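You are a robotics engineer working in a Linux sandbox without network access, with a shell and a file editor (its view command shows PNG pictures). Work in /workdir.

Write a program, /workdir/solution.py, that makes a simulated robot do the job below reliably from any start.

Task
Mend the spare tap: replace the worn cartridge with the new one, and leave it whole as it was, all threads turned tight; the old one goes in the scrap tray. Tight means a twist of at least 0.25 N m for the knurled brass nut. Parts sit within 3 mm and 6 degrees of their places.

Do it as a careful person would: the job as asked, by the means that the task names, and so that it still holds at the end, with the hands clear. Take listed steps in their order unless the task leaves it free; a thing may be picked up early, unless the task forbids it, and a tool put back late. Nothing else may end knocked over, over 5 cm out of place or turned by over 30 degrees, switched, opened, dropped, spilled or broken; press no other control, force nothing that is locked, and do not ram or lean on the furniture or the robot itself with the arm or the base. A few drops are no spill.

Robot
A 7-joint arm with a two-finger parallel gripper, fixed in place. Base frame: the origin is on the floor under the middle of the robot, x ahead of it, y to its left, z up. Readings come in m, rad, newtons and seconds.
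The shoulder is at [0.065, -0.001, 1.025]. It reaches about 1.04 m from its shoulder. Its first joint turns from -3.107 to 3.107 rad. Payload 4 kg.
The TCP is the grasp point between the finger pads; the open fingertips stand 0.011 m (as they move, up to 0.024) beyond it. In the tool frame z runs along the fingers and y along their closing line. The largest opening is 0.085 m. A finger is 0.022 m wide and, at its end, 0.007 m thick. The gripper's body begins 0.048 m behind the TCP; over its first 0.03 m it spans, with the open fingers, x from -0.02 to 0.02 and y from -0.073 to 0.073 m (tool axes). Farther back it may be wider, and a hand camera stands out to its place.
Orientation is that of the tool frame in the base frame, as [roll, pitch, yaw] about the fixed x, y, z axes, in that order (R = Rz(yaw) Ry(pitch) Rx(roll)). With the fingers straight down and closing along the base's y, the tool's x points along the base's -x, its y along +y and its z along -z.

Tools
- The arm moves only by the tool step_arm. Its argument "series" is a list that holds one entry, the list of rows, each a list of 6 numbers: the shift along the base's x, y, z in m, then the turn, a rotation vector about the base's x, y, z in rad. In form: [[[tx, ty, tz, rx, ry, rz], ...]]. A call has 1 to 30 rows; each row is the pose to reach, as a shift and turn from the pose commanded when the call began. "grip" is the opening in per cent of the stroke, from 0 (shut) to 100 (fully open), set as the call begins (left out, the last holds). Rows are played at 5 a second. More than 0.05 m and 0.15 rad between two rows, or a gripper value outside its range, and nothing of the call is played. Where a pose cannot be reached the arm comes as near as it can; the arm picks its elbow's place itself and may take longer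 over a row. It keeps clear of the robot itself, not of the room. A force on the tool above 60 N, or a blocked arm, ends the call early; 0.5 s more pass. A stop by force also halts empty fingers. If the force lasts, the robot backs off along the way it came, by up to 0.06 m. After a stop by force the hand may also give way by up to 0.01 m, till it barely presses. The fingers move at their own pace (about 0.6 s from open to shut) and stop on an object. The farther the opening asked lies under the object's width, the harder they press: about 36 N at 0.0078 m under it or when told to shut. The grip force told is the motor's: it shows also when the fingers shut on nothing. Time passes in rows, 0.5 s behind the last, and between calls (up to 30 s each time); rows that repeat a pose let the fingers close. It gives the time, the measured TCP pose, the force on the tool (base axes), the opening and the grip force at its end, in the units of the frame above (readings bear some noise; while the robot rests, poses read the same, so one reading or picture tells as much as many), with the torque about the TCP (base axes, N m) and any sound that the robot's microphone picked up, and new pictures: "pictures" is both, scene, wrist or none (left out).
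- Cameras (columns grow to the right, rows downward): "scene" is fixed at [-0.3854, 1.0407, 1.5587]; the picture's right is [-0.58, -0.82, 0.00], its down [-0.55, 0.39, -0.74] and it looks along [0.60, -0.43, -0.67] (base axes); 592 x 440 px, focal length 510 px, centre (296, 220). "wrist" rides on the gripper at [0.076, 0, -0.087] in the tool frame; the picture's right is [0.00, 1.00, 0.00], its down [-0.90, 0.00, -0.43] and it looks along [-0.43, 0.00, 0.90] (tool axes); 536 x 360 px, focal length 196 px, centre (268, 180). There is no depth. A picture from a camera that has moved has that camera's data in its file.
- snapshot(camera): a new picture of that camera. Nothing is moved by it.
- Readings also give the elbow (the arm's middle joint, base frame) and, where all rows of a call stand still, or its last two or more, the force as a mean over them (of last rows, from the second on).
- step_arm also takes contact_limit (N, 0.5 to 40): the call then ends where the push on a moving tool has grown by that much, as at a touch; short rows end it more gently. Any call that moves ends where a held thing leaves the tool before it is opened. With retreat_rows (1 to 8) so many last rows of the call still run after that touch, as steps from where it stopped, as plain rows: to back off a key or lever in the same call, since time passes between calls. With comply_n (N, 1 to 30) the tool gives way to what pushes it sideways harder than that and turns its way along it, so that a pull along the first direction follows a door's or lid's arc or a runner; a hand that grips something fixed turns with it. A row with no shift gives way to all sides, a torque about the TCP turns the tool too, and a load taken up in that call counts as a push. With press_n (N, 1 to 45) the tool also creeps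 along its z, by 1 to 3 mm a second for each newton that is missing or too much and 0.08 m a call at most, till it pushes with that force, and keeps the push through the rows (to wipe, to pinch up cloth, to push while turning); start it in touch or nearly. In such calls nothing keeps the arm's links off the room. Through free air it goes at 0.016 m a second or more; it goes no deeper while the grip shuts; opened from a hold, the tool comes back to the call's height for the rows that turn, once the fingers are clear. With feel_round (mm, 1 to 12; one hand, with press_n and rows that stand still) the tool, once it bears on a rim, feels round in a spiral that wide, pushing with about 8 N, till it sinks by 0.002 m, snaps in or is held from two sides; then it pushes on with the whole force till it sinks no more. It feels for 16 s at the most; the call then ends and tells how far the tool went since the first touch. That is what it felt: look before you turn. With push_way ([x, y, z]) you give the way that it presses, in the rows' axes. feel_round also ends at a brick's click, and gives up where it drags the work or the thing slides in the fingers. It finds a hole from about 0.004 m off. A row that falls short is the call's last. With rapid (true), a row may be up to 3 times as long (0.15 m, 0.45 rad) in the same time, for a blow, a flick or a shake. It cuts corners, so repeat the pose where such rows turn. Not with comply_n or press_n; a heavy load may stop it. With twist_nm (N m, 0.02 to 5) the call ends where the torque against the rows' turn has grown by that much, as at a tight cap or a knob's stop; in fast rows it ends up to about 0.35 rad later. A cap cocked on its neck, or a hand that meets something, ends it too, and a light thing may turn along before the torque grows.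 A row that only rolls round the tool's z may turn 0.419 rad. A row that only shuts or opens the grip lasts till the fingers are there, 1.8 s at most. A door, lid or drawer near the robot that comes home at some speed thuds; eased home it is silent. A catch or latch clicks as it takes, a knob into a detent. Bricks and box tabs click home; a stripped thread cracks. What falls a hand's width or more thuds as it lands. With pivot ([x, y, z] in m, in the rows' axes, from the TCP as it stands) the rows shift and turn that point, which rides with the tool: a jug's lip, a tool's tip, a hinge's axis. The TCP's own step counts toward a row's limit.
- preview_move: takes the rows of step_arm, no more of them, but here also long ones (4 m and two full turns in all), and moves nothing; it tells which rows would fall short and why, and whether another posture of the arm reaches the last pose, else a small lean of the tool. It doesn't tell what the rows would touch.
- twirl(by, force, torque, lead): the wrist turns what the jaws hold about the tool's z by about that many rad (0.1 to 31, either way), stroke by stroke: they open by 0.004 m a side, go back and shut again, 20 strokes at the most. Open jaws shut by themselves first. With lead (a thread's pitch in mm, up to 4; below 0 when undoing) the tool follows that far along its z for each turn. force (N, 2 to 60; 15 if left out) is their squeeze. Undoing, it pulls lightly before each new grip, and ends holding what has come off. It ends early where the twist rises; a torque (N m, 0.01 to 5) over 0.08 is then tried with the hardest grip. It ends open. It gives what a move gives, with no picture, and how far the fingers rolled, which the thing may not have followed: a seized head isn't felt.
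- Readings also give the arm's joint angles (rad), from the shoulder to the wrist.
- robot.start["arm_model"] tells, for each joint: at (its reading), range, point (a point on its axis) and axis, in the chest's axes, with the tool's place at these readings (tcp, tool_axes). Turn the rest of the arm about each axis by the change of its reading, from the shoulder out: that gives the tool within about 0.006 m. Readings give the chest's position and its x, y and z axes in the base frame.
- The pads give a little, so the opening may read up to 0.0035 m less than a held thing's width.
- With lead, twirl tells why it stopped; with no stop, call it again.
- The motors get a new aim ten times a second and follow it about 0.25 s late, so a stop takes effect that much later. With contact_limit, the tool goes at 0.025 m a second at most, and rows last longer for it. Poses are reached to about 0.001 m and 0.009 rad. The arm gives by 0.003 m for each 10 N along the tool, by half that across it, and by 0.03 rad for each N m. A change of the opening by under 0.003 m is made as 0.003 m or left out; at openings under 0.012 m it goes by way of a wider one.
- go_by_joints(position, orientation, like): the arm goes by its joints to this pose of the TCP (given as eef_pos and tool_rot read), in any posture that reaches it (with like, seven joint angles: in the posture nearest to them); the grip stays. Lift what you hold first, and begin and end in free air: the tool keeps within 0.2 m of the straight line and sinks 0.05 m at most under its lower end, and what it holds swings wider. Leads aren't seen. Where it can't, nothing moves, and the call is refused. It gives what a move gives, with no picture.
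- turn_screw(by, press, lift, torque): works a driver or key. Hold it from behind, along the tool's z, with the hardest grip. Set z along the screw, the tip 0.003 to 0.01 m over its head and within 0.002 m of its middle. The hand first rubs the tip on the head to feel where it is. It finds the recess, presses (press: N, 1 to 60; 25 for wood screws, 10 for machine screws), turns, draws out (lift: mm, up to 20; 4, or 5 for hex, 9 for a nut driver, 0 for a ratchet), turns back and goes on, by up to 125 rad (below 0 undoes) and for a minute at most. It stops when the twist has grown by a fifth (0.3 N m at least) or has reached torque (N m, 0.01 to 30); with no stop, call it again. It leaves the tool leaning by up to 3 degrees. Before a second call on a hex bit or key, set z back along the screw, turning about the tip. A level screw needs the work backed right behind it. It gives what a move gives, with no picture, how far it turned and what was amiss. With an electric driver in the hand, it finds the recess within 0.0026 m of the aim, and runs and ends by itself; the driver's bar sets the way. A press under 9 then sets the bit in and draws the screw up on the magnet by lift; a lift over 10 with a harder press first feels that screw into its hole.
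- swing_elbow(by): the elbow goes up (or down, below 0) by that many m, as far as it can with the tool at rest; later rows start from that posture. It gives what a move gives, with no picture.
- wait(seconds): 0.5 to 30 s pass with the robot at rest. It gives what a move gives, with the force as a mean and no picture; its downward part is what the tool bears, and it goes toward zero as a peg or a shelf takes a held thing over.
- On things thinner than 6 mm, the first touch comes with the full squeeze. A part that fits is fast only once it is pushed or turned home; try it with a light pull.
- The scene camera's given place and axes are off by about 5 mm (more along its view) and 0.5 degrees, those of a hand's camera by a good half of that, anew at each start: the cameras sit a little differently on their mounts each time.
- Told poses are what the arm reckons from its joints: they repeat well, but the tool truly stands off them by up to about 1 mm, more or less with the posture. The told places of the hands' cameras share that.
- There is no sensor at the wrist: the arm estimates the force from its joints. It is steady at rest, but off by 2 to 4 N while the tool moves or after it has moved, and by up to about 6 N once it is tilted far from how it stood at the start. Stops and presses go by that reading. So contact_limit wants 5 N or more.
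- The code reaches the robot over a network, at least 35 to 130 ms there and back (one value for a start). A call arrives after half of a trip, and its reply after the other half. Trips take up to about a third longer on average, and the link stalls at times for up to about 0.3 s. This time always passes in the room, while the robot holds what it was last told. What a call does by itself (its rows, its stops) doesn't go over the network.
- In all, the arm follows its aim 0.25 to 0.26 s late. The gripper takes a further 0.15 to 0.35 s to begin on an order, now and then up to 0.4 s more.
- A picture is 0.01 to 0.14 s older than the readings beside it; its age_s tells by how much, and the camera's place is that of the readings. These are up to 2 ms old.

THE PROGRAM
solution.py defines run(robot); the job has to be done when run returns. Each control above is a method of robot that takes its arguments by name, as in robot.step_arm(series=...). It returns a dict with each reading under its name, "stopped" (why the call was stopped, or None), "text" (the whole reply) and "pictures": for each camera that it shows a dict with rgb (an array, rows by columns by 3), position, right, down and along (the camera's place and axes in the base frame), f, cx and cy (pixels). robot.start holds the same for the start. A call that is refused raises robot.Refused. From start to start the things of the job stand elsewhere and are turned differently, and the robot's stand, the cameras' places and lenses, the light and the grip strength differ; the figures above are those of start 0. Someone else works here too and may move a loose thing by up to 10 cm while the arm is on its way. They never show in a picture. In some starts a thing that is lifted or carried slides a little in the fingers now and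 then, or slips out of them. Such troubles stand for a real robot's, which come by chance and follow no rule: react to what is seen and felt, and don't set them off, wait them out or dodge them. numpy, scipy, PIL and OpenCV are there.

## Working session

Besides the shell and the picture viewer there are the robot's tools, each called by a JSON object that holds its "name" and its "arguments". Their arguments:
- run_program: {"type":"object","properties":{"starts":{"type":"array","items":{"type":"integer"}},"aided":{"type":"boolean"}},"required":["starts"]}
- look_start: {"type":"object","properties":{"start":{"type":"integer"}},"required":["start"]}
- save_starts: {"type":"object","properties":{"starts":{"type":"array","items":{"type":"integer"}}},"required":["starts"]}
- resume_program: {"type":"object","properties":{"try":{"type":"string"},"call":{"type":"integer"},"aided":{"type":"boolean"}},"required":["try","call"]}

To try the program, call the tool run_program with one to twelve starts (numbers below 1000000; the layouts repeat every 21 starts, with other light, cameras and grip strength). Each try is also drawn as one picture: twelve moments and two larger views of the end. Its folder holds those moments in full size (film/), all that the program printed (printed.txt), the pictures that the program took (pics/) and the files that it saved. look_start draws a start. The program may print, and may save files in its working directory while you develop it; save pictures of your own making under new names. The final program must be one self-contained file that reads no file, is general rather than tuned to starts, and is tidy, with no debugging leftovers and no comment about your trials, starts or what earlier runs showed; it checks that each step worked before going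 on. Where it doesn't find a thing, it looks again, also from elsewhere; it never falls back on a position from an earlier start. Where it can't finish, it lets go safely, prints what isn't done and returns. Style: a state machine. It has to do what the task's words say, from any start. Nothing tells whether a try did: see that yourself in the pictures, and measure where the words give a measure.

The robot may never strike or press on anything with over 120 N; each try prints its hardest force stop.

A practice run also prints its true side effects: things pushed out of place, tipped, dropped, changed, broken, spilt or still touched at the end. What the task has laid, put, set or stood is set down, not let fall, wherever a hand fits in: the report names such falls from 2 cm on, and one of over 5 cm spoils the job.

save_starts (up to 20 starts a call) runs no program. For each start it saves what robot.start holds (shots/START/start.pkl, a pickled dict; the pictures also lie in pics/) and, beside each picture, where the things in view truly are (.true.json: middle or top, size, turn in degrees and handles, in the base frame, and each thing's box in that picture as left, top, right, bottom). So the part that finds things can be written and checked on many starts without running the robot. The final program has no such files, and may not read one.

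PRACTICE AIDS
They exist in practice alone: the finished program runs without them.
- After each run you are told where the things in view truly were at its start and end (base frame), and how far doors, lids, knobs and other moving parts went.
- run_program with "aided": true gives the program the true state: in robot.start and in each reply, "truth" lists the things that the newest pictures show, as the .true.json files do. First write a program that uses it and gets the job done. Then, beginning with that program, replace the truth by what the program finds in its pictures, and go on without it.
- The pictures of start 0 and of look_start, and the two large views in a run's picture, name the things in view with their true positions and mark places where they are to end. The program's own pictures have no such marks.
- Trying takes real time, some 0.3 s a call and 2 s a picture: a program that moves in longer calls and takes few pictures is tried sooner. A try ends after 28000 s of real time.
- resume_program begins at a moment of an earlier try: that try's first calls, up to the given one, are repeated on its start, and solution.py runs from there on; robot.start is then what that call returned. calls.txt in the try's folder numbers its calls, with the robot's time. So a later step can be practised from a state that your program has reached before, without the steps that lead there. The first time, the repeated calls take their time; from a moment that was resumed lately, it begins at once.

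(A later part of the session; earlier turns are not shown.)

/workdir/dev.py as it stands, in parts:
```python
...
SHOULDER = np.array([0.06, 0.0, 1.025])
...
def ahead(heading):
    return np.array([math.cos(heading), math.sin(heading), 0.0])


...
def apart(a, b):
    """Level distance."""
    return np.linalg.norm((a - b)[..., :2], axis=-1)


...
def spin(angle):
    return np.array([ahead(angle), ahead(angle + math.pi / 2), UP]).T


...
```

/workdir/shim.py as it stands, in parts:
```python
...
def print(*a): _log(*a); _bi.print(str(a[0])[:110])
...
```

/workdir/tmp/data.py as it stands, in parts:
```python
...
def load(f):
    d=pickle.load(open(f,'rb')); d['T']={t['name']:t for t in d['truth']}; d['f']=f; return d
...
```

```bash
cd /workdir; cat shim.py; echo ------; cat drops.py; echo ------; cat restore.py; echo -----; cat collect.py; echo ----; cat pk.py
```

```text
# ---- practice logging (not part of the final program)
import pickle as _pk, builtins as _bi, io as _io, time as _time
_NM={'lever':'tap lever','dome':'chrome dome','nut':'knurled brass nut','washer':'red washer','worn cartridge':'worn cartridge','new cartridge':'new cartridge'}
_PARTS={p.name:p for p in AS_FOUND+[NEW]}
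_G=dict(n=0,T={},state='',job=None,calls=0,k=0)
def _log(*a):
    with open('log.txt','a') as f: _bi.print(*a,file=f)
def print(*a): _log(*a); _bi.print(str(a[0])[:110])
def _r(x,k=1): return np.round(np.asarray(x,float),k).tolist()
def _true_foot(name):
    t=_G['T'].get(_NM[name])
    if not t: return None
    c=np.array(t['centre'],float)
    if name=='lever' and t['tilt']<20: c+=.032*ahead(math.radians(t['yaw']))
    return at_height(c,t['foot_top_z'][0]),t
def _state_of(j):
    b=j.bench
    return dict(mount=j.mount,balance=j.balance,load=j.arm.load and j.arm.load.name,load_gap=j.arm.load_gap,part=j.part and j.part.name,stack=[x.name for x in b.stack],tap=b.tap,spout=b.spout,handle=b.handle,tray=b.tray,
        loose={k.name:(v.point,v.tilt,v.heading) for k,v in b.loose.items()},hold=j.hold and (j.hold.foot,j.hold.lean,j.hold.twist,j.hold.tilt,j.hold.toppled),
        home=[x.name for x in j.home],undone=j.undone,fallen=[x.name for x in j.fallen],scrapped=j.scrapped)
def _picture(self):
    r=self.robot.snapshot(camera='wrist'); _G['n']+=1; j=_G['job']
    T={t['name']:t for t in r.get('truth') or []}
    for k,t in T.items():
        o=_G.setdefault('O',{}).get(k); c=t.get('centre',t.get('top'))
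        if o is not None and k in('spare tap','scrap','spares insert','tap leaflet') and np.linalg.norm(np.subtract(c,o))>.0025: _log('   MOVED',k,o,c,t['yaw'])
        _G['O'][k]=c
    _G['T']=T; p=r['pictures']['wrist']
    _pk.dump(dict(pic=p,pos=self.tcp,tool=self.tool,gap=self.reply['finger_gap'],truth=r.get('truth'),**_state_of(j)),
        open(f"{_G['n']:03d}_{_G['state']}_{j.part.name.split()[0] if j.part else ''}.pkl",'wb'))
    return p
Arm.picture=_picture
def _wrap(cls,name,after):
    f=getattr(cls,name)
    def g(*a,**k):
        r=f(*a,**k); after(r,*a,**k); return r
    setattr(cls,name,g)
def _state(name):
    f=getattr(Job,name)
    def g(self):
        _G['job']=self; _G['state']=name
        if name!='choose': _log(f"[{self.arm.reply['t']}] {name} {self.part.name if self.part else ''} (pic {_G['n']+1})")
        return f(self)
    setattr(Job,name,g)
for _s in State:
    if _s is not State.END: _state(_s.name.lower())
_wrap(View,'search',lambda r,v,sh,c,reach,*a,**k: _log('   search',round(reach,3),round(float(r.score),2),round(1000*float(apart(r.point,c))),'z',round(r.point[2],4)))
def _tap(r,j,*a,**k):
    t=_G['T'].get('spare tap')
    if r and t:
        y=math.radians(t['yaw']); c=np.array(t['centre'])+.0535*ahead(y)
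        _log('   tap',_r(j.bench.tap[:2],4),'err',_r((j.bench.tap-c)[:2]*1000),'spout err',round(math.degrees(wrap(j.bench.spout-y-math.pi)),1),len(j.bench.stack))
    elif r: _log('   tap',_r(j.bench.tap[:2],4),round(math.degrees(j.bench.spout),1),round(math.degrees(wrap(j.bench.handle-j.bench.spout)),1),len(j.bench.stack))
_wrap(Job,'find_tap',_tap)
_fr=find_rest
def find_rest(view,part,centre,reach,toppled=False,credit=lambda p:1):
    t0=_time.process_time(); r=_fr(view,part,centre,reach,toppled,credit); t=_true_foot(part.name)
    _log('   rest',part.name,round(reach,3),toppled,round(float(r.score),2),_r(r.point,4),round(r.tilt,1),round(math.degrees(r.heading)),*(('err',_r((r.point-t[0])*1000),'tilt',t[1]['tilt'],t[1]['yaw']) if t else ()),round(_time.process_time()-t0,1))
    return r
_mh=measure_hold
def measure_hold(view,part,guess,tcp,tool):
    h,s=_mh(view,part,guess,tcp,tool); t=_true_foot(part.name)
    _log('   hold',round(s,2),'d',_r((h.foot-guess.foot)*1000),_r(np.degrees([h.lean-guess.lean,h.twist])),*(('err',_r(tool.T@(tcp+tool@h.foot-t[0])*1000),'tilt',t[1]['tilt']) if t else ()))
    return h,s
_wrap(Job,'sink_to',lambda r,j,*a: _log('   lowered, excess',round(r*1000,1),'gap',j.arm.reply['finger_gap'],j.arm.reply['finger_force'],'F',j.arm.reply['force']))
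_wrap(Arm,'feel_for_hole',lambda r,a: print('felt '+str(a.reply['t'])+' '+str(a.reply['eef_pos'])+str(a.reply['force'])+' '+' '.join(l for l in a.reply['text'].splitlines() if not l.startswith(('t:','eef','tool_rot','force','moment','finger','joint','elbow','chest','truth')))))
_wrap(Bench,'free_spot',lambda r,b,p,h,n: _log('   spot',_r(r[0],3),'radius',round(float(apart(r[0],SHOULDER)),3),'edge',_r(b.read(b.from_edge,r[0]),3),'tall',_r(b.read(b.from_tall,r[0]),3),'turn',round(r[1]-azimuth(r[0]),2),'ease',_r(b.best_heading(p,h,r[0])[0],3)))
_wrap(Bench,'best_grasp',lambda r,b,p: _log('   grasp turn',round(r.heading-azimuth(r.tcp),2),'lean',round(r.lean,2),'release',round(r.hold.lean,2),'ease',_r(b.ease(p,r.tcp,r.heading,r.lean,r.gap,r.hold.twist),3)))
def _chart(r,b,v):
    im=np.dstack([b.bare*120,(b.from_edge>0)*80,(b.from_tall==0)*255]).astype('u1'); cv2.imwrite('chart.png',im[::-1])
_wrap(Bench,'chart_table',_chart)
_rec=Job.recover
def _recover(j):
    _log('   at',j.arm.reply['eef_pos'],j.arm.reply['finger_gap'],j.arm.reply['finger_force'],(j.arm.reply['stopped'] or '')[:50],[l for l in j.arm.reply['text'].splitlines() if l.startswith('heard')])
    if _G['T']:
        r=j.robot.snapshot(camera='scene'); _log('   ',[(t['centre'],t['yaw'],t['tilt']) for t in r.get('truth') or [] if j.part and t['name']==_NM[j.part.name]])
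    return _rec(j)
Job.recover=_recover
_wrap(View,'tray',lambda r,v: _log('   tray',None if r is None else _r(r,3),_G['T'].get('scrap',{}).get('top','')))
_wrap(Arm,'twirl',lambda r,a,*k: _log('   twirl',k,r,a.reply['t'],[l for l in a.reply['text'].splitlines() if l.startswith(('fingers','stro','heard'))],a.reply['eef_pos'],a.reply['moment']))
_wrap(Arm,'roll',lambda r,a,ang,**k: a.load and _log('   roll',round(ang,2),a.reply['t'],'j',a.reply['joint angles'][2],a.wrist_roll,a.reply['eef_pos'],a.reply['force'],a.reply['moment'][2],a.reply['finger_gap']))
def _play(r,a,*x,**k):
    e=[l for l in a.reply['text'].splitlines() if l.startswith(('heard','out of'))]
    if e: _log('     ',e,k.get('press_n',''),a.reply['eef_pos'])
_wrap(Arm,'play',_play)
_ls=least_squares
def least_squares(*a,**k):
    r=_ls(*a,**k); _log('   cal',_r(r.x[:2],4),_r(r.x[2:]*1000),_r(r.fun[:-6]*.25)); return r
def _insp(r,j):
    t=_true_foot(j.part.name); T=_G['T'].get('spare tap')
    if t and T: _log('   TRUE',t[1]['foot_top_z'],'tilt',t[1]['tilt'],'yaw-tap',round(math.degrees(wrap(math.radians(t[1]['yaw']-T['yaw'])))))
_wrap(Job,'inspect',_insp)
def _joints(r,a,*x,**k):
    if hasattr(a,'lean'):
        with open('joints.txt','a') as f: _bi.print(a.reply['t'],_G['state'],_r(a.reply['joint angles'],2),'az',round(azimuth(a.tcp),2),'r',round(float(apart(a.tcp,SHOULDER)),2),'z',round(a.tcp[2],2),'turn',round(wrap(math.atan2(a.tool[0,1],-a.tool[1,1])-azimuth(a.tcp)),2),'lean',round(math.atan2(a.tool[2,0],-a.tool[2,2]),2),file=f)
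_wrap(Arm,'take_reading',_joints)
------


# ---- stress test of the recovery (practice only): the harness itself opens the fingers now and then
import random as _rnd
_R=_rnd.Random(); _D=dict(n=0,carry=False); _PDROP=.3
_lift0=Job.lift; _move0=Arm.move
def _lift(j):
    a=j.arm; _D['carry']=False
    if _D['n']<3 and not j.hold.toppled and _R.random()<_PDROP:
        _D['n']+=1
        if _R.random()<.45:
            top=CRUISE-a.point[2]
            a.move(within_reach(a.point+min(.04,top)*UP,a.heading,a.lean),step=.01)
            h=_R.uniform(0,max(top-.04,0))
            a.move(within_reach(a.point+[_R.gauss(0,.002),_R.gauss(0,.002),h],a.heading,a.lean),lean=a.lean+_R.gauss(0,.04))
            print(f'DROP {j.part.name} on the rise at {_r(a.tcp,3)}')
            a.move(hold=4,gap=j.part.width+.006)
        else: _D['carry']=True
    return _lift0(j)
def _move(a,point=None,*x,**k):
    if _D['carry'] and a.load and point is not None and apart(point,a.point)>.03:
        _D['carry']=False
        _move0(a,a.point+min(_R.uniform(0,1.3),1)*(point-a.point))
        print(f'DROP {a.load.name} on the way at {_r(a.tcp,3)}')
        k.update(gap=a.load.width+.006,hold=4)
    return _move0(a,point,*x,**k)
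Job.lift=_lift; Arm.move=_move
------


# ---- rebuild a Job from the pictures of an earlier try (practice only)
import glob as _gl
def _restore(j,run,n):
    L=lambda i:_pk.load(open(_gl.glob(f'/workdir/runs/{run}/{i:03d}_*.pkl')[0],'rb'))
    d=L(n); b=j.bench; P=_PARTS; j.mount,j.balance=d['mount'],d['balance']
    first=[L(i) for i in range(1,8)]; views=[View(x['pic'],j.mount,j.balance) for x in first[:6]]
    b.tap,b.spout=first[6]['tap'],first[6]['spout']; b.tray=d.get('tray') if d.get('tray') is not None else views[0].tray(); b.loose={NEW:Rest(*first[6]['loose']['new cartridge'])}
    b.chart_table(views)
    b.tap,b.spout,b.handle=d['tap'],d['spout'],d['spout']; b.stack=[P[x] for x in d['stack']]; b.loose={P[k]:Rest(*v) for k,v in d['loose'].items()}
    j.part=P[d['part']]; j.hold=d['hold'] and Hold(*d['hold']); j.home=[P[x] for x in d.get('home',d['stack'])]
    j.scrapped=d.get('scrapped',WORN not in b.stack and j.part is not WORN); j.undone=d.get('undone',0 if NUT in b.stack else THREAD); j.fallen={P[x] for x in d.get('fallen',[])}
    if j.scrapped and WORN not in b.loose: b.loose[WORN]=Rest(b.tray)
    if d['load']: j.arm.load=P[d['load']]; j.arm.load_gap=min(j.arm.load.width,d['gap'])
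    _G['job']=j
def _go(j,state,until=lambda j,s:False):
    first=Job.survey; Job.survey=lambda self:state
    ch=Job.choose
    Job.choose=lambda self: State.LEAVE if until(self) else ch(self)
    j.run(); Job.choose=ch; Job.survey=first
-----


# ---- data on fallen parts (practice only): the harness lets each part go and pictures where it ends
import random as _rnd, pickle as _pk
_R=_rnd.Random()
_NM={'lever':'tap lever','dome':'chrome dome','nut':'knurled brass nut','washer':'red washer','worn cartridge':'worn cartridge','new cartridge':'new cartridge'}
def run(robot):
    j=Job(robot); a=j.arm; b=j.bench; T={}
    def shot():
        r=robot.snapshot(camera='wrist'); t={x['name']:x for x in r.get('truth') or []}; T.update(t)
        return dict(pic=r['pictures']['wrist'],pos=a.tcp,tool=a.tool,truth=t)
    while j.survey() is not State.CALIBRATE: pass
    j.calibrate(); out=azimuth(b.tap)
    poses=[(lookout(out+t),out+t,.5) for t in (-.5,0,.5)]+[(b.tap+.30*UP-.05*ahead(out)+.04*ahead(out+t),out+t,0) for t in (1.5,0,-1.5)]
    def refs():
        L=[]
        for p in poses: a.travel(*p,gap=STROKE); L.append(shot())
        return L
    _pk.dump(dict(refs=refs(),mount=j.mount,balance=j.balance,tap=b.tap,spout=b.spout,tray=b.tray,bare=b.bare,from_edge=b.from_edge,from_tall=b.from_tall,new=b.loose[NEW].point),open('ref.pkl','wb'))
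    mode={}
    def lift(self):
        part=j.part; top=CRUISE-a.point[2]
        a.move(within_reach(a.point+min(.04,top)*UP,a.heading,a.lean),step=.01)
        if mode['rise']:
            a.move(within_reach(a.point+[_R.gauss(0,.003),_R.gauss(0,.003),_R.uniform(0,max(top-.04,0))],a.heading,a.lean),lean=a.lean+_R.gauss(0,.05))
            a.move(hold=4,gap=part.width+.006)
        a.rise()
        goal=at_height(b.tap if part is NEW else b.free_spot(part,j.hold,a.point)[0],CRUISE)
        f=_R.uniform(.5,1) if part is NEW else _R.uniform(.1,.8)
        a.move(within_reach(a.point+f*(goal-a.point),a.heading,0),lean=0)
        a.move(within_reach(goal,a.heading,0) if _R.random()<.5 else None,hold=4,gap=part.width+.006)
    Job.lift=lift
    k=0
    for part in (LEVER,DOME,NUT,WASHER,WORN,NEW):
        j.part=part
        for attempt in range(3):
            mode['rise']=attempt==0 and _R.random()<(.6 if part in (LEVER,WORN,NEW) else .3)
            try:
                s=j.pick_up() if part is NEW else j.take_off()
                if s is State.UNSCREW: j.unscrew()
                if s is State.SETTLE: j.track_down=lambda *x:None; j.settle(); continue
            except Mishap as e:
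                a.sync()
                if 'slipped' not in str(e): print(e); a.load=None; j.free_hand(); continue
            j.free_hand(); robot.wait(seconds=2)
            T.pop(_NM[part.name],None); wide=refs(); t=T.get(_NM[part.name]); near=[]
            if t and t['centre'][2]>.7:
                c=np.array(t['centre'])
                for turn in (-1.5,0,1.5):
                    a.travel(at_height(c,max(CRUISE,c[2]+.09))+.03*ahead(azimuth(c)+turn),azimuth(c)+turn); near.append(shot())
                t=T[_NM[part.name]]
            k+=1; print(part.name,mode['rise'],t and (t['centre'],t['tilt']))
            _pk.dump(dict(part=part.name,wide=wide,near=near,true=t,T=dict(T),stack=[x.name for x in b.stack],tap=b.tap,loose={p.name:r.point for p,r in b.loose.items()}),open(f'drop_{k}.pkl','wb'))
            if t and t['centre'][2]>.84 and apart(np.array(t['centre']),b.tap)<.04:
                if part is NEW: return
                j.track_down=lambda *x:None; j.settle()
                if part in b.stack: continue
            elif t and t['centre'][2]>.7: b.loose[part]=Rest(at_height(np.array(t['centre']),TABLE))
            break
        else: return
----
import sys,cv2,pickle,numpy as np
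# usage: pk.py out cols scale box files(pkl)...
out,cols,sc,box=sys.argv[1],int(sys.argv[2]),float(sys.argv[3]),sys.argv[4]
ims=[]
for f in sys.argv[5:]:
    im=pickle.load(open(f,'rb'))['pic']['rgb'][:,:,::-1]
    if box!='-':
        x0,y0,x1,y1=map(int,box.split(',')); im=im[y0:y1,x0:x1]
    im=cv2.resize(im,None,fx=sc,fy=sc,interpolation=cv2.INTER_CUBIC)
    cv2.putText(im,f.split('/')[-2][-8:]+' '+f.split('/')[-1][:-4],(4,14),0,0.45,(0,255,255),1)
    ims.append(im)
while len(ims)%cols: ims.append(ims[0]*0)
cv2.imwrite(out,np.vstack([np.hstack(ims[i:i+cols]) for i in range(0,len(ims),cols)]))
```

```bash
cd /workdir; cp dev.py solution.py
```

```text
(no output)
```

{"name": "run_program", "arguments": {"starts": [120,121,122,123,124,125,126,127,128,129,130,131]}}

```text
start 120: the program ran to its end; ended at 502 s after 308 calls; force stops 10, the hardest at 76 N; side effects: none; picture: runs/031_start120/film.png
truly, at the start (base frame, m): spare tap middle [0.324, 0.534, 0.806], turned -4.0 degrees; new cartridge middle [0.04, 0.804, 0.781], turned 33.0 degrees; chrome dome middle [0.377, 0.531, 0.879], turned -4.0 degrees; tap lever middle [0.345, 0.533, 0.918], turned -4.0 degrees; scrap top [0.493, 0.351, 0.744], turned -64.0 degrees
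truly, at the end (base frame, m): spare tap middle [0.326, 0.534, 0.806], turned -2.0 degrees; new cartridge middle [0.379, 0.532, 0.88], turned -10.0 degrees; red washer middle [0.33, 0.552, 0.782], turned -28.0 degrees; knurled brass nut middle [0.63, 0.36, 0.755], turned -96.0 degrees; chrome dome middle [0.525, 0.495, 0.761], turned -94.0 degrees; tap lever middle [0.137, 0.707, 0.756], turned -96.0 degrees; worn cartridge middle [0.493, 0.352, 0.78], turned -98.0 degrees; scrap top [0.493, 0.351, 0.744], turned -64.0 degrees; scrap tray middle [0.493, 0.351, 0.755], turned -64.0 degrees
SET_DOWN: the washer slipped out of the fingers
FIT: the new cartridge stays 7 mm above its seat
PICK_UP: the arm was stopped: stopped in row 3: the force on the tool passed its limit at 65 N (the readings are from after the stop); the commanded pose is now the measured one
PICK_UP: the arm was stopped: stopped in row 2: the force on the tool passed its limit at 75 N (the readings are from after the stop); the commanded pose is now the measured one
PICK_UP: the arm was stopped: stopped in row 3: the force on the tool passed its limit at 64 N (the readings are from after the stop); the commanded pose is now the measured one
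PICK_UP: the arm was stopped: stopped in row 3: the force on the tool passed its limit at 64 N (the readings are from after the stop); the commanded pose is now the measured one
PICK_UP: the arm was stopped: stopped in row 3: the force on the tool passed its limit at 69 N (the readings are from after the stop); the commanded pose is now the measured one
PICK_UP: the arm was stopped: stopped in row 3: the force on the tool passed its limit at 68 N (the readings are from after the stop); the commanded pose is now the measured one
PICK_UP: the arm was stopped: stopped in row 3: the force on the tool passed its limit at 72 N (the readings are from after the stop); the commanded pose is now the measured one
PICK_UP: the arm was stopped: stopped in row 2: the arm was blocked (hand on something outside); the commanded pose is now the measured one
PICK_UP: the arm was stopped: stopped in row 3: the force on the tool passed its limit at 60 N (the readings are from after the stop); the commanded pose is now the measured one
PICK_UP: the arm was stopped: stopped in row 2: the arm was blocked (hand on something outside); the commanded pose is now the measured one
PICK_UP: the arm was stopped: stopped in row 3: the force on the tool passed its limit at 72 N (the readings are from after the stop); the commanded pose is now the measured one
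PICK_UP: the arm was stopped: stopped in row 3: the force on the tool passed its limit at 76 N (the readings are from after the stop); the commanded pose is now the measured one
RECOVER: too many attempts at RECOVER
Not done: the washer is not home on the tap; the nut is not home on the tap; the dome is not home on the tap; the lever is not home on the tap.

start 121: the program ran to its end; ended at 631 s after 361 calls; force stops 0; side effects: none; picture: runs/031_start121/film.png
truly, at the start (base frame, m): spare tap middle [0.175, 0.517, 0.806], turned -74.0 degrees; new cartridge middle [0.017, 0.815, 0.781], turned -74.0 degrees; chrome dome middle [0.19, 0.465, 0.879], turned -74.0 degrees; tap lever middle [0.181, 0.496, 0.918], turned -74.0 degrees; scrap top [0.385, 0.359, 0.744], turned -36.0 degrees; scrap tray middle [0.385, 0.359, 0.755], turned -36.0 degrees
truly, at the end (base frame, m): spare tap middle [0.175, 0.516, 0.806], turned -74.0 degrees; chrome dome middle [0.19, 0.465, 0.879], turned -74.0 degrees; tap lever middle [0.181, 0.496, 0.918], turned -74.0 degrees; worn cartridge middle [0.387, 0.357, 0.78], turned -132.0 degrees; scrap top [0.385, 0.359, 0.744], turned -36.0 degrees; scrap tray middle [0.385, 0.359, 0.755], turned -36.0 degrees
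The tap is mended.

start 122: the program ran to its end; ended at 629 s after 362 calls; force stops 0; side effects: none; picture: runs/031_start122/film.png
truly, at the start (base frame, m): spare tap middle [0.353, 0.57, 0.806], turned -83.0 degrees; new cartridge middle [0.167, 0.865, 0.781], turned -120.0 degrees; chrome dome middle [0.36, 0.517, 0.879], turned -83.0 degrees; tap lever middle [0.356, 0.549, 0.918], turned -83.0 degrees; scrap top [0.645, 0.311, 0.744], turned -38.0 degrees
truly, at the end (base frame, m): spare tap middle [0.353, 0.569, 0.806], turned -83.0 degrees; chrome dome middle [0.36, 0.517, 0.879], turned -82.0 degrees; tap lever middle [0.356, 0.549, 0.918], turned -83.0 degrees; worn cartridge middle [0.646, 0.31, 0.78], turned -152.0 degrees; scrap top [0.645, 0.311, 0.744], turned -38.0 degrees
The tap is mended.

start 123: the program ran to its end; ended at 680 s after 351 calls; force stops 0; side effects: none; picture: runs/031_start123/film.png
truly, at the start (base frame, m): spare tap middle [0.231, 0.613, 0.806], turned -8.0 degrees; new cartridge middle [0.073, 0.815, 0.781], turned -130.0 degrees; chrome dome middle [0.284, 0.606, 0.879], turned -8.0 degrees; tap lever middle [0.252, 0.611, 0.918], turned -8.0 degrees; scrap top [0.448, 0.338, 0.744], turned -42.0 degrees; scrap tray middle [0.448, 0.338, 0.755], turned -42.0 degrees
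truly, at the end (base frame, m): spare tap middle [0.231, 0.613, 0.806], turned -8.0 degrees; chrome dome middle [0.284, 0.606, 0.879], turned -8.0 degrees; tap lever middle [0.252, 0.61, 0.918], turned -7.0 degrees; worn cartridge middle [0.449, 0.338, 0.78], turned -111.0 degrees; scrap top [0.448, 0.338, 0.744], turned -42.0 degrees; scrap tray middle [0.448, 0.338, 0.755], turned -42.0 degrees
The tap is mended.

start 124: the program ran to its end; ended at 686 s after 366 calls; force stops 0; side effects: none; picture: runs/031_start124/film.png
truly, at the start (base frame, m): spare tap middle [0.381, 0.567, 0.806], turned -5.0 degrees; new cartridge middle [0.193, 0.731, 0.781], turned -88.0 degrees; chrome dome middle [0.434, 0.562, 0.879], turned -5.0 degrees; tap lever middle [0.402, 0.565, 0.918], turned -5.0 degrees; scrap top [0.583, 0.284, 0.744], turned -35.0 degrees; scrap tray middle [0.583, 0.284, 0.755], turned -35.0 degrees
truly, at the end (base frame, m): spare tap middle [0.381, 0.567, 0.806], turned -5.0 degrees; chrome dome middle [0.434, 0.562, 0.879], turned -179.0 degrees; tap lever middle [0.402, 0.565, 0.918], turned -5.0 degrees; worn cartridge middle [0.585, 0.282, 0.78], turned -107.0 degrees; scrap top [0.583, 0.284, 0.744], turned -35.0 degrees; scrap tray middle [0.583, 0.284, 0.755], turned -35.0 degrees
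The tap is mended.

start 125: the program ran to its end; ended at 633 s after 349 calls; force stops 0; side effects: none; picture: runs/031_start125/film.png
truly, at the start (base frame, m): spare tap middle [0.315, 0.466, 0.806], turned -64.0 degrees; new cartridge middle [-0.038, 0.659, 0.781], turned 102.0 degrees; chrome dome middle [0.338, 0.418, 0.879], turned -64.0 degrees; tap lever middle [0.325, 0.447, 0.918], turned -64.0 degrees; scrap top [0.453, 0.18, 0.744], turned -30.0 degrees; scrap tray middle [0.453, 0.18, 0.755], turned -30.0 degrees
truly, at the end (base frame, m): spare tap middle [0.315, 0.465, 0.806], turned -65.0 degrees; chrome dome middle [0.338, 0.417, 0.879], turned -54.0 degrees; tap lever middle [0.325, 0.446, 0.918], turned -65.0 degrees; worn cartridge middle [0.453, 0.179, 0.78], turned -154.0 degrees; scrap top [0.453, 0.18, 0.744], turned -30.0 degrees; scrap tray middle [0.453, 0.18, 0.755], turned -30.0 degrees
PICK_UP: the fingers missed the washer
The tap is mended.

start 126: the program ran to its end; ended at 638 s after 363 calls; force stops 0; side effects: none; picture: runs/031_start126/film.png
truly, at the start (base frame, m): spare tap middle [0.288, 0.573, 0.806], turned -65.0 degrees; new cartridge middle [0.061, 0.843, 0.781], turned -40.0 degrees; chrome dome middle [0.31, 0.524, 0.879], turned -65.0 degrees; tap lever middle [0.297, 0.553, 0.918], turned -65.0 degrees; scrap top [0.495, 0.389, 0.744], turned -66.0 degrees; scrap tray middle [0.495, 0.389, 0.755], turned -66.0 degrees
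truly, at the end (base frame, m): spare tap middle [0.289, 0.572, 0.806], turned -65.0 degrees; chrome dome middle [0.311, 0.524, 0.879], turned -71.0 degrees; tap lever middle [0.297, 0.553, 0.918], turned -65.0 degrees; worn cartridge middle [0.495, 0.389, 0.78], turned -138.0 degrees; scrap top [0.495, 0.389, 0.744], turned -66.0 degrees; scrap tray middle [0.495, 0.389, 0.755], turned -66.0 degrees
The tap is mended.

start 127: the program ran to its end; ended at 646 s after 336 calls; force stops 0; side effects: none; picture: runs/031_start127/film.png
truly, at the start (base frame, m): spare tap middle [0.286, 0.541, 0.806], turned -15.0 degrees; new cartridge middle [0.058, 0.686, 0.781], turned 54.0 degrees; chrome dome middle [0.338, 0.528, 0.879], turned -15.0 degrees; tap lever middle [0.307, 0.536, 0.918], turned -15.0 degrees; scrap top [0.499, 0.261, 0.744], turned -46.0 degrees; scrap tray middle [0.499, 0.261, 0.755], turned -46.0 degrees
truly, at the end (base frame, m): spare tap middle [0.287, 0.541, 0.806], turned -15.0 degrees; chrome dome middle [0.338, 0.527, 0.879], turned 71.0 degrees; tap lever middle [0.307, 0.535, 0.918], turned -15.0 degrees; worn cartridge middle [0.5, 0.261, 0.78], turned -120.0 degrees; scrap top [0.499, 0.261, 0.744], turned -46.0 degrees; scrap tray middle [0.499, 0.261, 0.755], turned -46.0 degrees
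The tap is mended.

start 128: the program ran to its end; ended at 634 s after 335 calls; force stops 0; side effects: none; picture: runs/031_start128/film.png
truly, at the start (base frame, m): spare tap middle [0.199, 0.471, 0.806], turned 13.0 degrees; new cartridge middle [0.063, 0.63, 0.781], turned -13.0 degrees; chrome dome middle [0.251, 0.483, 0.879], turned 13.0 degrees; tap lever middle [0.219, 0.476, 0.918], turned 13.0 degrees; scrap top [0.479, 0.162, 0.744], turned -70.0 degrees; spares insert middle [0.042, 0.671, 0.744], turned -17.0 degrees
truly, at the end (base frame, m): spare tap middle [0.199, 0.471, 0.806], turned 13.0 degrees; chrome dome middle [0.251, 0.483, 0.879], turned 44.0 degrees; tap lever middle [0.219, 0.476, 0.918], turned 13.0 degrees; worn cartridge middle [0.48, 0.161, 0.78], turned -109.0 degrees; scrap top [0.479, 0.162, 0.744], turned -70.0 degrees
The tap is mended.

start 129: the program ran to its end; ended at 630 s after 354 calls; force stops 0; side effects: none; picture: runs/031_start129/film.png
truly, at the start (base frame, m): spare tap middle [0.345, 0.534, 0.806], turned -58.0 degrees; new cartridge middle [0.12, 0.813, 0.781], turned 163.0 degrees; chrome dome middle [0.373, 0.488, 0.879], turned -58.0 degrees; tap lever middle [0.356, 0.516, 0.918], turned -58.0 degrees; scrap top [0.563, 0.352, 0.744], turned -34.0 degrees
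truly, at the end (base frame, m): spare tap middle [0.345, 0.532, 0.806], turned -59.0 degrees; chrome dome middle [0.372, 0.487, 0.879], turned -60.0 degrees; tap lever middle [0.355, 0.514, 0.918], turned -59.0 degrees; worn cartridge middle [0.562, 0.351, 0.78], turned -145.0 degrees; scrap top [0.563, 0.352, 0.744], turned -34.0 degrees; scrap tray middle [0.563, 0.352, 0.755], turned -34.0 degrees
The tap is mended.

start 130: the program ran to its end; ended at 651 s after 363 calls; force stops 0; side effects: none; picture: runs/031_start130/film.png
truly, at the start (base frame, m): spare tap middle [0.302, 0.501, 0.806], turned -23.0 degrees; new cartridge middle [-0.031, 0.716, 0.781], turned 135.0 degrees; chrome dome middle [0.351, 0.48, 0.879], turned -23.0 degrees; tap lever middle [0.321, 0.493, 0.918], turned -23.0 degrees; scrap top [0.403, 0.212, 0.744], turned -51.0 degrees; scrap tray middle [0.403, 0.212, 0.755], turned -51.0 degrees
truly, at the end (base frame, m): spare tap middle [0.302, 0.501, 0.806], turned -23.0 degrees; chrome dome middle [0.351, 0.48, 0.879], turned -20.0 degrees; tap lever middle [0.321, 0.492, 0.918], turned -22.0 degrees; worn cartridge middle [0.405, 0.211, 0.78], turned -125.0 degrees; scrap top [0.403, 0.212, 0.744], turned -51.0 degrees; scrap tray middle [0.403, 0.212, 0.755], turned -51.0 degrees
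The tap is mended.

start 131: the program ran to its end; ended at 655 s after 354 calls; force stops 0; side effects: none; picture: runs/031_start131/film.png
truly, at the start (base frame, m): spare tap middle [0.251, 0.44, 0.806], turned -46.0 degrees; new cartridge middle [-0.004, 0.725, 0.781], turned -22.0 degrees; chrome dome middle [0.288, 0.401, 0.879], turned -46.0 degrees; tap lever middle [0.266, 0.425, 0.918], turned -46.0 degrees; scrap top [0.443, 0.244, 0.744], turned -62.0 degrees; scrap tray middle [0.443, 0.244, 0.755], turned -62.0 degrees
truly, at the end (base frame, m): spare tap middle [0.251, 0.44, 0.806], turned -46.0 degrees; chrome dome middle [0.289, 0.401, 0.879], turned -45.0 degrees; tap lever middle [0.266, 0.424, 0.918], turned -46.0 degrees; worn cartridge middle [0.443, 0.245, 0.78], turned -147.0 degrees; scrap top [0.443, 0.244, 0.744], turned -62.0 degrees; scrap tray middle [0.443, 0.244, 0.755], turned -62.0 degrees
The tap is mended.
```

View /workdir/runs/031_start120/film.png

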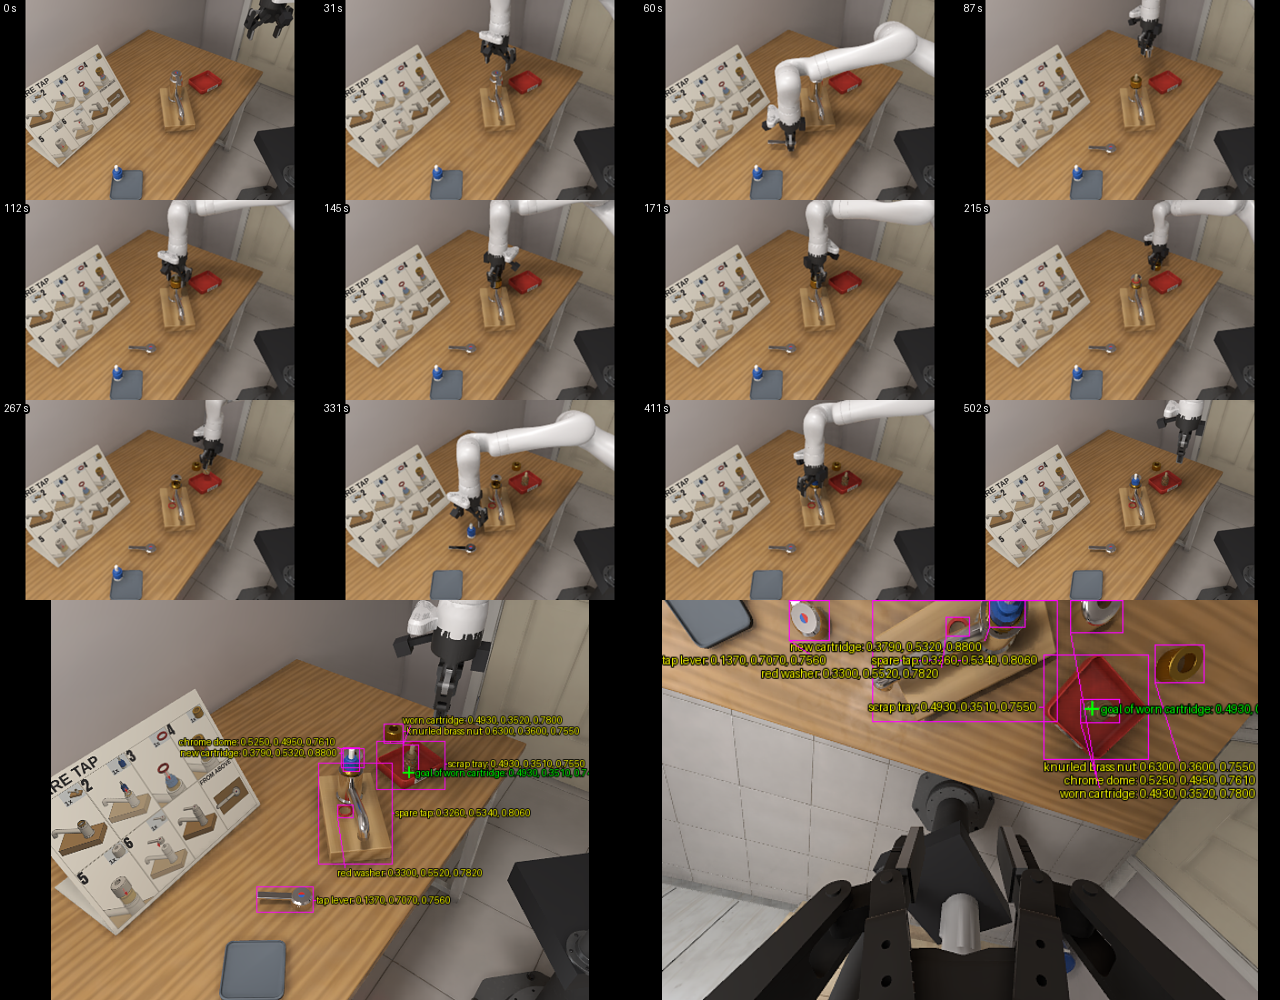

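```bash
cd /workdir; ls runs/031_start120 runs/031_start120/pics | head -30; tail -75 runs/031_start120/calls.txt | cut -c1-200 | head -30
```

```text
runs/031_start120:
calls.txt
film
film.png
pics
printed.txt
solution.py

runs/031_start120/pics:
000_scene.json
000_scene.png
000_wrist.json
000_wrist.png
004_wrist.json
004_wrist.png
008_wrist.json
008_wrist.png
010_wrist.json
010_wrist.png
015_wrist.json
015_wrist.png
019_wrist.json
019_wrist.png
025_wrist.json
025_wrist.png
030_wrist.json
030_wrist.png
040_wrist.json
040_wrist.png
054_wrist.json
234 401.8 s step_arm
235 402.9 s step_arm
236 404.8 s step_arm
237 406.6 s step_arm
238 408.2 s step_arm
239 409.6 s step_arm
240 409.7 s snapshot
241 411.4 s step_arm
242 412.6 s step_arm
243 414.0 s step_arm
244 415.2 s step_arm
245 417.1 s step_arm
246 417.2 s snapshot
247 418.8 s step_arm
248 420.0 s step_arm
249 421.4 s step_arm
250 422.6 s step_arm
251 424.3 s step_arm
252 424.4 s snapshot
253 426.2 s step_arm
254 428.6 s step_arm
255 430.0 s step_arm
256 431.0 s step_arm
257 432.4 s step_arm
258 433.6 s step_arm
259 435.2 s step_arm
260 436.6 s step_arm
261 436.7 s snapshot
262 438.7 s step_arm
263 440.9 s step_arm
```

```bash
cd /workdir/runs; for d in 017* 018* 019* 020* 026* 028* ; do f=$d/log.txt; [ -f $f ] || f=$d/printed.txt; grep -A3 -E "slipped out" $f | grep -vE "^\[|^--" | tr '\n' ' ' | cut -c1-420 | sed "s/^/$d: /" ; done | grep -v '^$' | head -50; ls -d 03* | tr '\n' ' '
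```

```text
017_start3: PICK_UP: the nut slipped out of the fingers    heading 0.4 lean 0.0 clear 0.038 PICK_UP: the lever slipped out of the fingers    heading 0.6 lean 0.0 clear 0.032 
019_start25: UNSCREW: the nut slipped out of the fingers    at [0.3505, 0.4807, 0.9428] 0.0375 0.1 stopped in row 5: the held thing left the tool; the commanded pose is now the measured one []     [{'name': 'knurled brass nut', 'centre': [0.351, 0.48, 0.882], 'size': [0.049, 0.049, 0.03], 'yaw': 78.0, 'tilt': 0, 'foot_top_z': [0.867, 0.896]}] 
020_start42: SET_DOWN: the lever slipped out of the fingers    at [0.5851, 0.2402, 0.8653] 0.0 19.6 stopped in row 4: the held thing left the tool; the commanded pose is now the measured one ['heard: thud']     [{'name': 'tap lever', 'centre': [0.619, 0.113, 0.752], 'size': [0.108, 0.044, 0.033], 'yaw': 103.0, 'tilt': 176, 'foot_top_z': [0.731, 0.772]}] PICK_UP: the nut slipped out of the fingers    at [0.6447, 0.3302, 0.8063] 0.
020_start49: SET_DOWN: the nut slipped out of the fingers    at [0.422, 0.4691, 0.97] 0.038 0.0 stopped in row 14: the held thing left the tool; the commanded pose is now the measured one []     [{'name': 'knurled brass nut', 'centre': [0.458, 0.417, 0.768], 'size': [0.049, 0.049, 0.03], 'yaw': 36.0, 'tilt': 94, 'foot_top_z': [0.735, 0.801]}] 
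020_start55: PICK_UP: the nut slipped out of the fingers    at [0.6155, 0.1649, 0.8403] 0.0488 0.1 None []     [{'name': 'knurled brass nut', 'centre': [0.614, 0.177, 0.781], 'size': [0.049, 0.049, 0.03], 'yaw': 169.0, 'tilt': 33, 'foot_top_z': [0.749, 0.812]}] 
026_start65: TAKE_OFF: the worn cartridge slipped out of the fingers    at [0.2507, 0.483, 0.9709] 0.0324 2.1  []     [([0.248, 0.474, 0.898], 33.0, 19)] 
026_start67: SET_DOWN: the new cartridge slipped out of the fingers    at [0.1786, 0.6583, 0.817] 0.0121 35.2 stopped in row 3: the held thing left the tool; th []     [([0.18, 0.661, 0.776], 87.0, 0)] 
026_start69: SET_DOWN: the lever slipped out of the fingers    at [0.5394, 0.465, 0.9705] 0.0336 0.0  ['heard: thud']     [([0.562, 0.487, 0.795], -148.0, 147)] PICK_UP: the lever slipped out of the fingers    at [0.6538, 0.308, 0.8401] 0.0444 0.0  []     [([0.637, 0.316, 0.764], -44.0, 15)] 
028_start79: TAKE_OFF: the dome slipped out of the fingers    at [0.1896, 0.4654, 0.9353] 0.0384 2.9 stopped in row 5: the held thing left the tool; th ['heard: pop']     [([0.19, 0.466, 0.881], -71.0, 0)] 
028_start82: FIT: the washer slipped out of the fingers    at [0.4644, 0.5283, 0.9697] 0.0332 0.0 stopped in row 13: the held thing left the tool; t ['heard: thud']     [([0.476, 0.53, 0.782], -14.0, 0)] 
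028_start85: UNSCREW: the nut slipped out of the fingers    at [0.3377, 0.5294, 0.97] 0.0487 0.0  []     [([0.344, 0.525, 0.904], 93.0, 21)] 
030_start100 030_start101 030_start102 030_start103 030_start104 030_start105 030_start106 030_start107 030_start108 030_start109 030_start110 030_start111 031_start120 031_start121 031_start122 031_start123 031_start124 031_start125 031_start126 031_start127 031_start128 031_start129 031_start130 031_start131 
```

```bash
cd /workdir; cat > tmp/lst.py <<'E'
import pickle,glob,numpy as np,math,sys
sys.path.insert(0,'/workdir')
from dev import *
for d in sorted(glob.glob('runs/030_*')):
    R=pickle.load(open(d+'/ref.pkl','rb'))
    for f in sorted(glob.glob(d+'/drop_*.pkl'),key=lambda s:int(s.split('_')[-1][:-4])):
        D=pickle.load(open(f,'rb')); t=D['true']
        if not t: print(d[-3:],f[-6:-4],D['part'][:6],'none'); continue
        T=D['T'].get('spare tap'); y=math.radians(T['yaw']); ax=np.array(T['centre'])+.0535*ahead(y)
        c=np.array(t['centre']); l=(c-ax)@spin(y+math.pi)
        print(d[-3:],f[-6:-4],D['part'][:6],np.round(l[:2]*1000).astype(int),round((c[2]-.74)*1000),'tilt',t['tilt'],'r',round(float(apart(c,SHOULDER)),2),end=' | ' if int(f.split('_')[-1][:-4])%2 else '\n')
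    print()
E
python3 tmp/lst.py | grep -v '^$'
```

```text
100 _1 lever [ 146 -453] 12 tilt 176 r 0.9 | 100 _2 dome [   9 -115] 21 tilt 0 r 0.56
100 _3 nut [-115 -264] 15 tilt 0 r 0.6 | 100 _4 washer [-33 -97] 2 tilt 0 r 0.52
100 _5 worn c [-16  -1] 155 tilt 38 r 0.47 | 100 _6 worn c [ -59 -142] 18 tilt 90 r 0.53
100 _7 new ca [-37 104] 18 tilt 90 r 0.4 | 
101 _1 lever [ -71 -142] 12 tilt 176 r 0.65 | 101 _2 dome [-3 15] 161 tilt 35 r 0.59
101 _3 dome [-160 -132] 21 tilt 0 r 0.59 | 101 _4 nut [  -2 -240] 15 tilt 180 r 0.77
101 _5 washer [  6 -92] 2 tilt 180 r 0.66 | 101 _6 worn c [34 96] 18 tilt 90 r 0.57
101 _7 new ca [159  42] 58 tilt 90 r 0.71 | 
102 _1 lever [   0 -169] 12 tilt 176 r 0.81 | 102 _2 dome [2 8] 163 tilt 22 r 0.64
103 _1 lever [-110   96] 12 tilt 176 r 0.66 | 103 _2 dome [-18  97] 21 tilt 0 r 0.6
103 _3 nut [-76 171] 15 tilt 0 r 0.58 | 103 _4 washer [5 0] 151 tilt 26 r 0.67
103 _5 washer [-112   74] 7 tilt 17 r 0.68 | 103 _6 worn c [-20  -1] 151 tilt 61 r 0.69
104 _1 lever [-202   70] 12 tilt 176 r 0.37 | 104 _2 dome [-14  -6] 161 tilt 34 r 0.5
105 _1 lever [  79 -327] 12 tilt 176 r 0.9 | 105 _2 dome [ 244 -561] 28 tilt 90 r 1.18
105 _3 nut [-229 -263] 15 tilt 180 r 0.73 | 105 _4 washer [ -53 -120] 2 tilt 180 r 0.65
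105 _5 worn c [  24 -116] 36 tilt 0 r 0.69 | 105 _6 new ca [-357 1555] -722 tilt 90 r 1.11
106 _1 lever [142 -99] 12 tilt 176 r 0.68 | 106 _2 dome [-104   33] 21 tilt 0 r 0.6
106 _3 nut [-55  19] 55 tilt 0 r 0.59 | 106 _4 washer [-184   87] 2 tilt 180 r 0.59
106 _5 worn c [ -48 -129] 36 tilt 0 r 0.73 | 106 _6 new ca [311 -82] 41 tilt 0 r 0.69
107 _1 lever [32  0] 179 tilt 0 r 0.5 | 107 _2 lever [-155   89] 12 tilt 176 r 0.56
107 _3 dome [-1 -6] 162 tilt 16 r 0.52 | 107 _4 dome [1 0] 141 tilt 0 r 0.52
107 _5 dome [-112   13] 21 tilt 180 r 0.58 | 107 _6 nut [0 0] 142 tilt 0 r 0.52
107 _7 nut [ -32 -183] 15 tilt 180 r 0.69 | 107 _8 washer [-51  91] 2 tilt 0 r 0.49
107 _9 worn c [ 2 21] 151 tilt 60 r 0.5 | 
108 _1 lever [-74  23] -728 tilt 176 r 0.53 | 108 _2 dome [5 5] 162 tilt 18 r 0.58
108 _3 dome [ -82 -276] 21 tilt 0 r 0.82 | 108 _4 nut [ 1 -4] 143 tilt 5 r 0.58
108 _5 nut [ -79 -101] 15 tilt 0 r 0.66 | 108 _6 washer [-56   0] 42 tilt 0 r 0.56
108 _7 worn c [-19  -6] 150 tilt 62 r 0.58 | 
109 _1 lever [121  84] 17 tilt 90 r 0.47 | 109 _2 dome [-7 12] 161 tilt 34 r 0.55
110 _1 lever [  36 -147] 16 tilt 0 r 0.61 | 110 _2 dome [-118 -205] 21 tilt 180 r 0.65
110 _3 nut [-127 -102] 15 tilt 0 r 0.55 | 110 _4 washer [-3 -4] 151 tilt 26 r 0.46
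110 _5 washer [ 84 -94] 2 tilt 180 r 0.58 | 110 _6 worn c [-132  -10] 17 tilt 90 r 0.45
110 _7 new ca [-61 -98] 18 tilt 90 r 0.55 | 
111 _1 lever [253 -51] 12 tilt 176 r 0.83 | 111 _2 dome [-238    7] 21 tilt 180 r 0.64
111 _3 nut [-115    5] 15 tilt 0 r 0.64 | 111 _4 washer [0 0] 144 tilt 0 r 0.67
111 _5 washer [-161   13] 2 tilt 0 r 0.63 | 111 _6 worn c [-112  -65] 18 tilt 90 r 0.71
111 _7 new ca [306 207] 22 tilt 90 r 0.68 | 
```

```bash
cd /workdir; cat > tmp/d1.py <<'E'
import pickle,glob,numpy as np,math,sys,cv2
sys.path.insert(0,'/workdir')
from dev import *
def diff(a,b,mount):
    A,B=(np.log(cv2.GaussianBlur(p['rgb'].astype('f4'),(0,0),.8)+12) for p in (a,b))
    d=B-A; d-=np.median(d,(0,1))
    return np.linalg.norm(d,axis=2)
rows=[]
for s,k in [x.split(':') for x in sys.argv[1:]]:
    R=pickle.load(open(f'runs/030_start{s}/ref.pkl','rb')); D=pickle.load(open(f'runs/030_start{s}/drop_{k}.pkl','rb'))
    r1=[];r2=[]
    for i in (0,1,3,4):
        a,b=R['refs'][i]['pic'],D['wide'][i]['pic']
        print(np.round(1000*(np.array(a['position'])-b['position']),1),round(1000*np.linalg.norm(np.array(a['along'])-b['along']),1),end=' ')
        r1.append(b['rgb'][:,:,::-1]); r2.append(cv2.cvtColor((diff(a,b,R['mount'])*400).clip(0,255).astype('u1'),cv2.COLOR_GRAY2BGR))
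    print()
    rows+= [np.hstack(r1),np.hstack(r2)]
cv2.imwrite('tmp/o.png',cv2.resize(np.vstack(rows),None,fx=.85,fy=.85,interpolation=cv2.INTER_AREA))
E
python3 tmp/d1.py 109:1 107:5
```

```text
[-1.2  0.7  0.3] 3.3 [ 0.   1.7 -0.6] 4.3 [-0.3 -0.2 -0.6] 3.1 [-1.1  1.  -0.3] 3.8 
[-0.9  1.  -0.5] 9.8 [-0.6 -0.1 -0.3] 1.5 [-1.  -0.6 -1. ] 5.8 [-0.7  1.  -0.5] 2.9 
```

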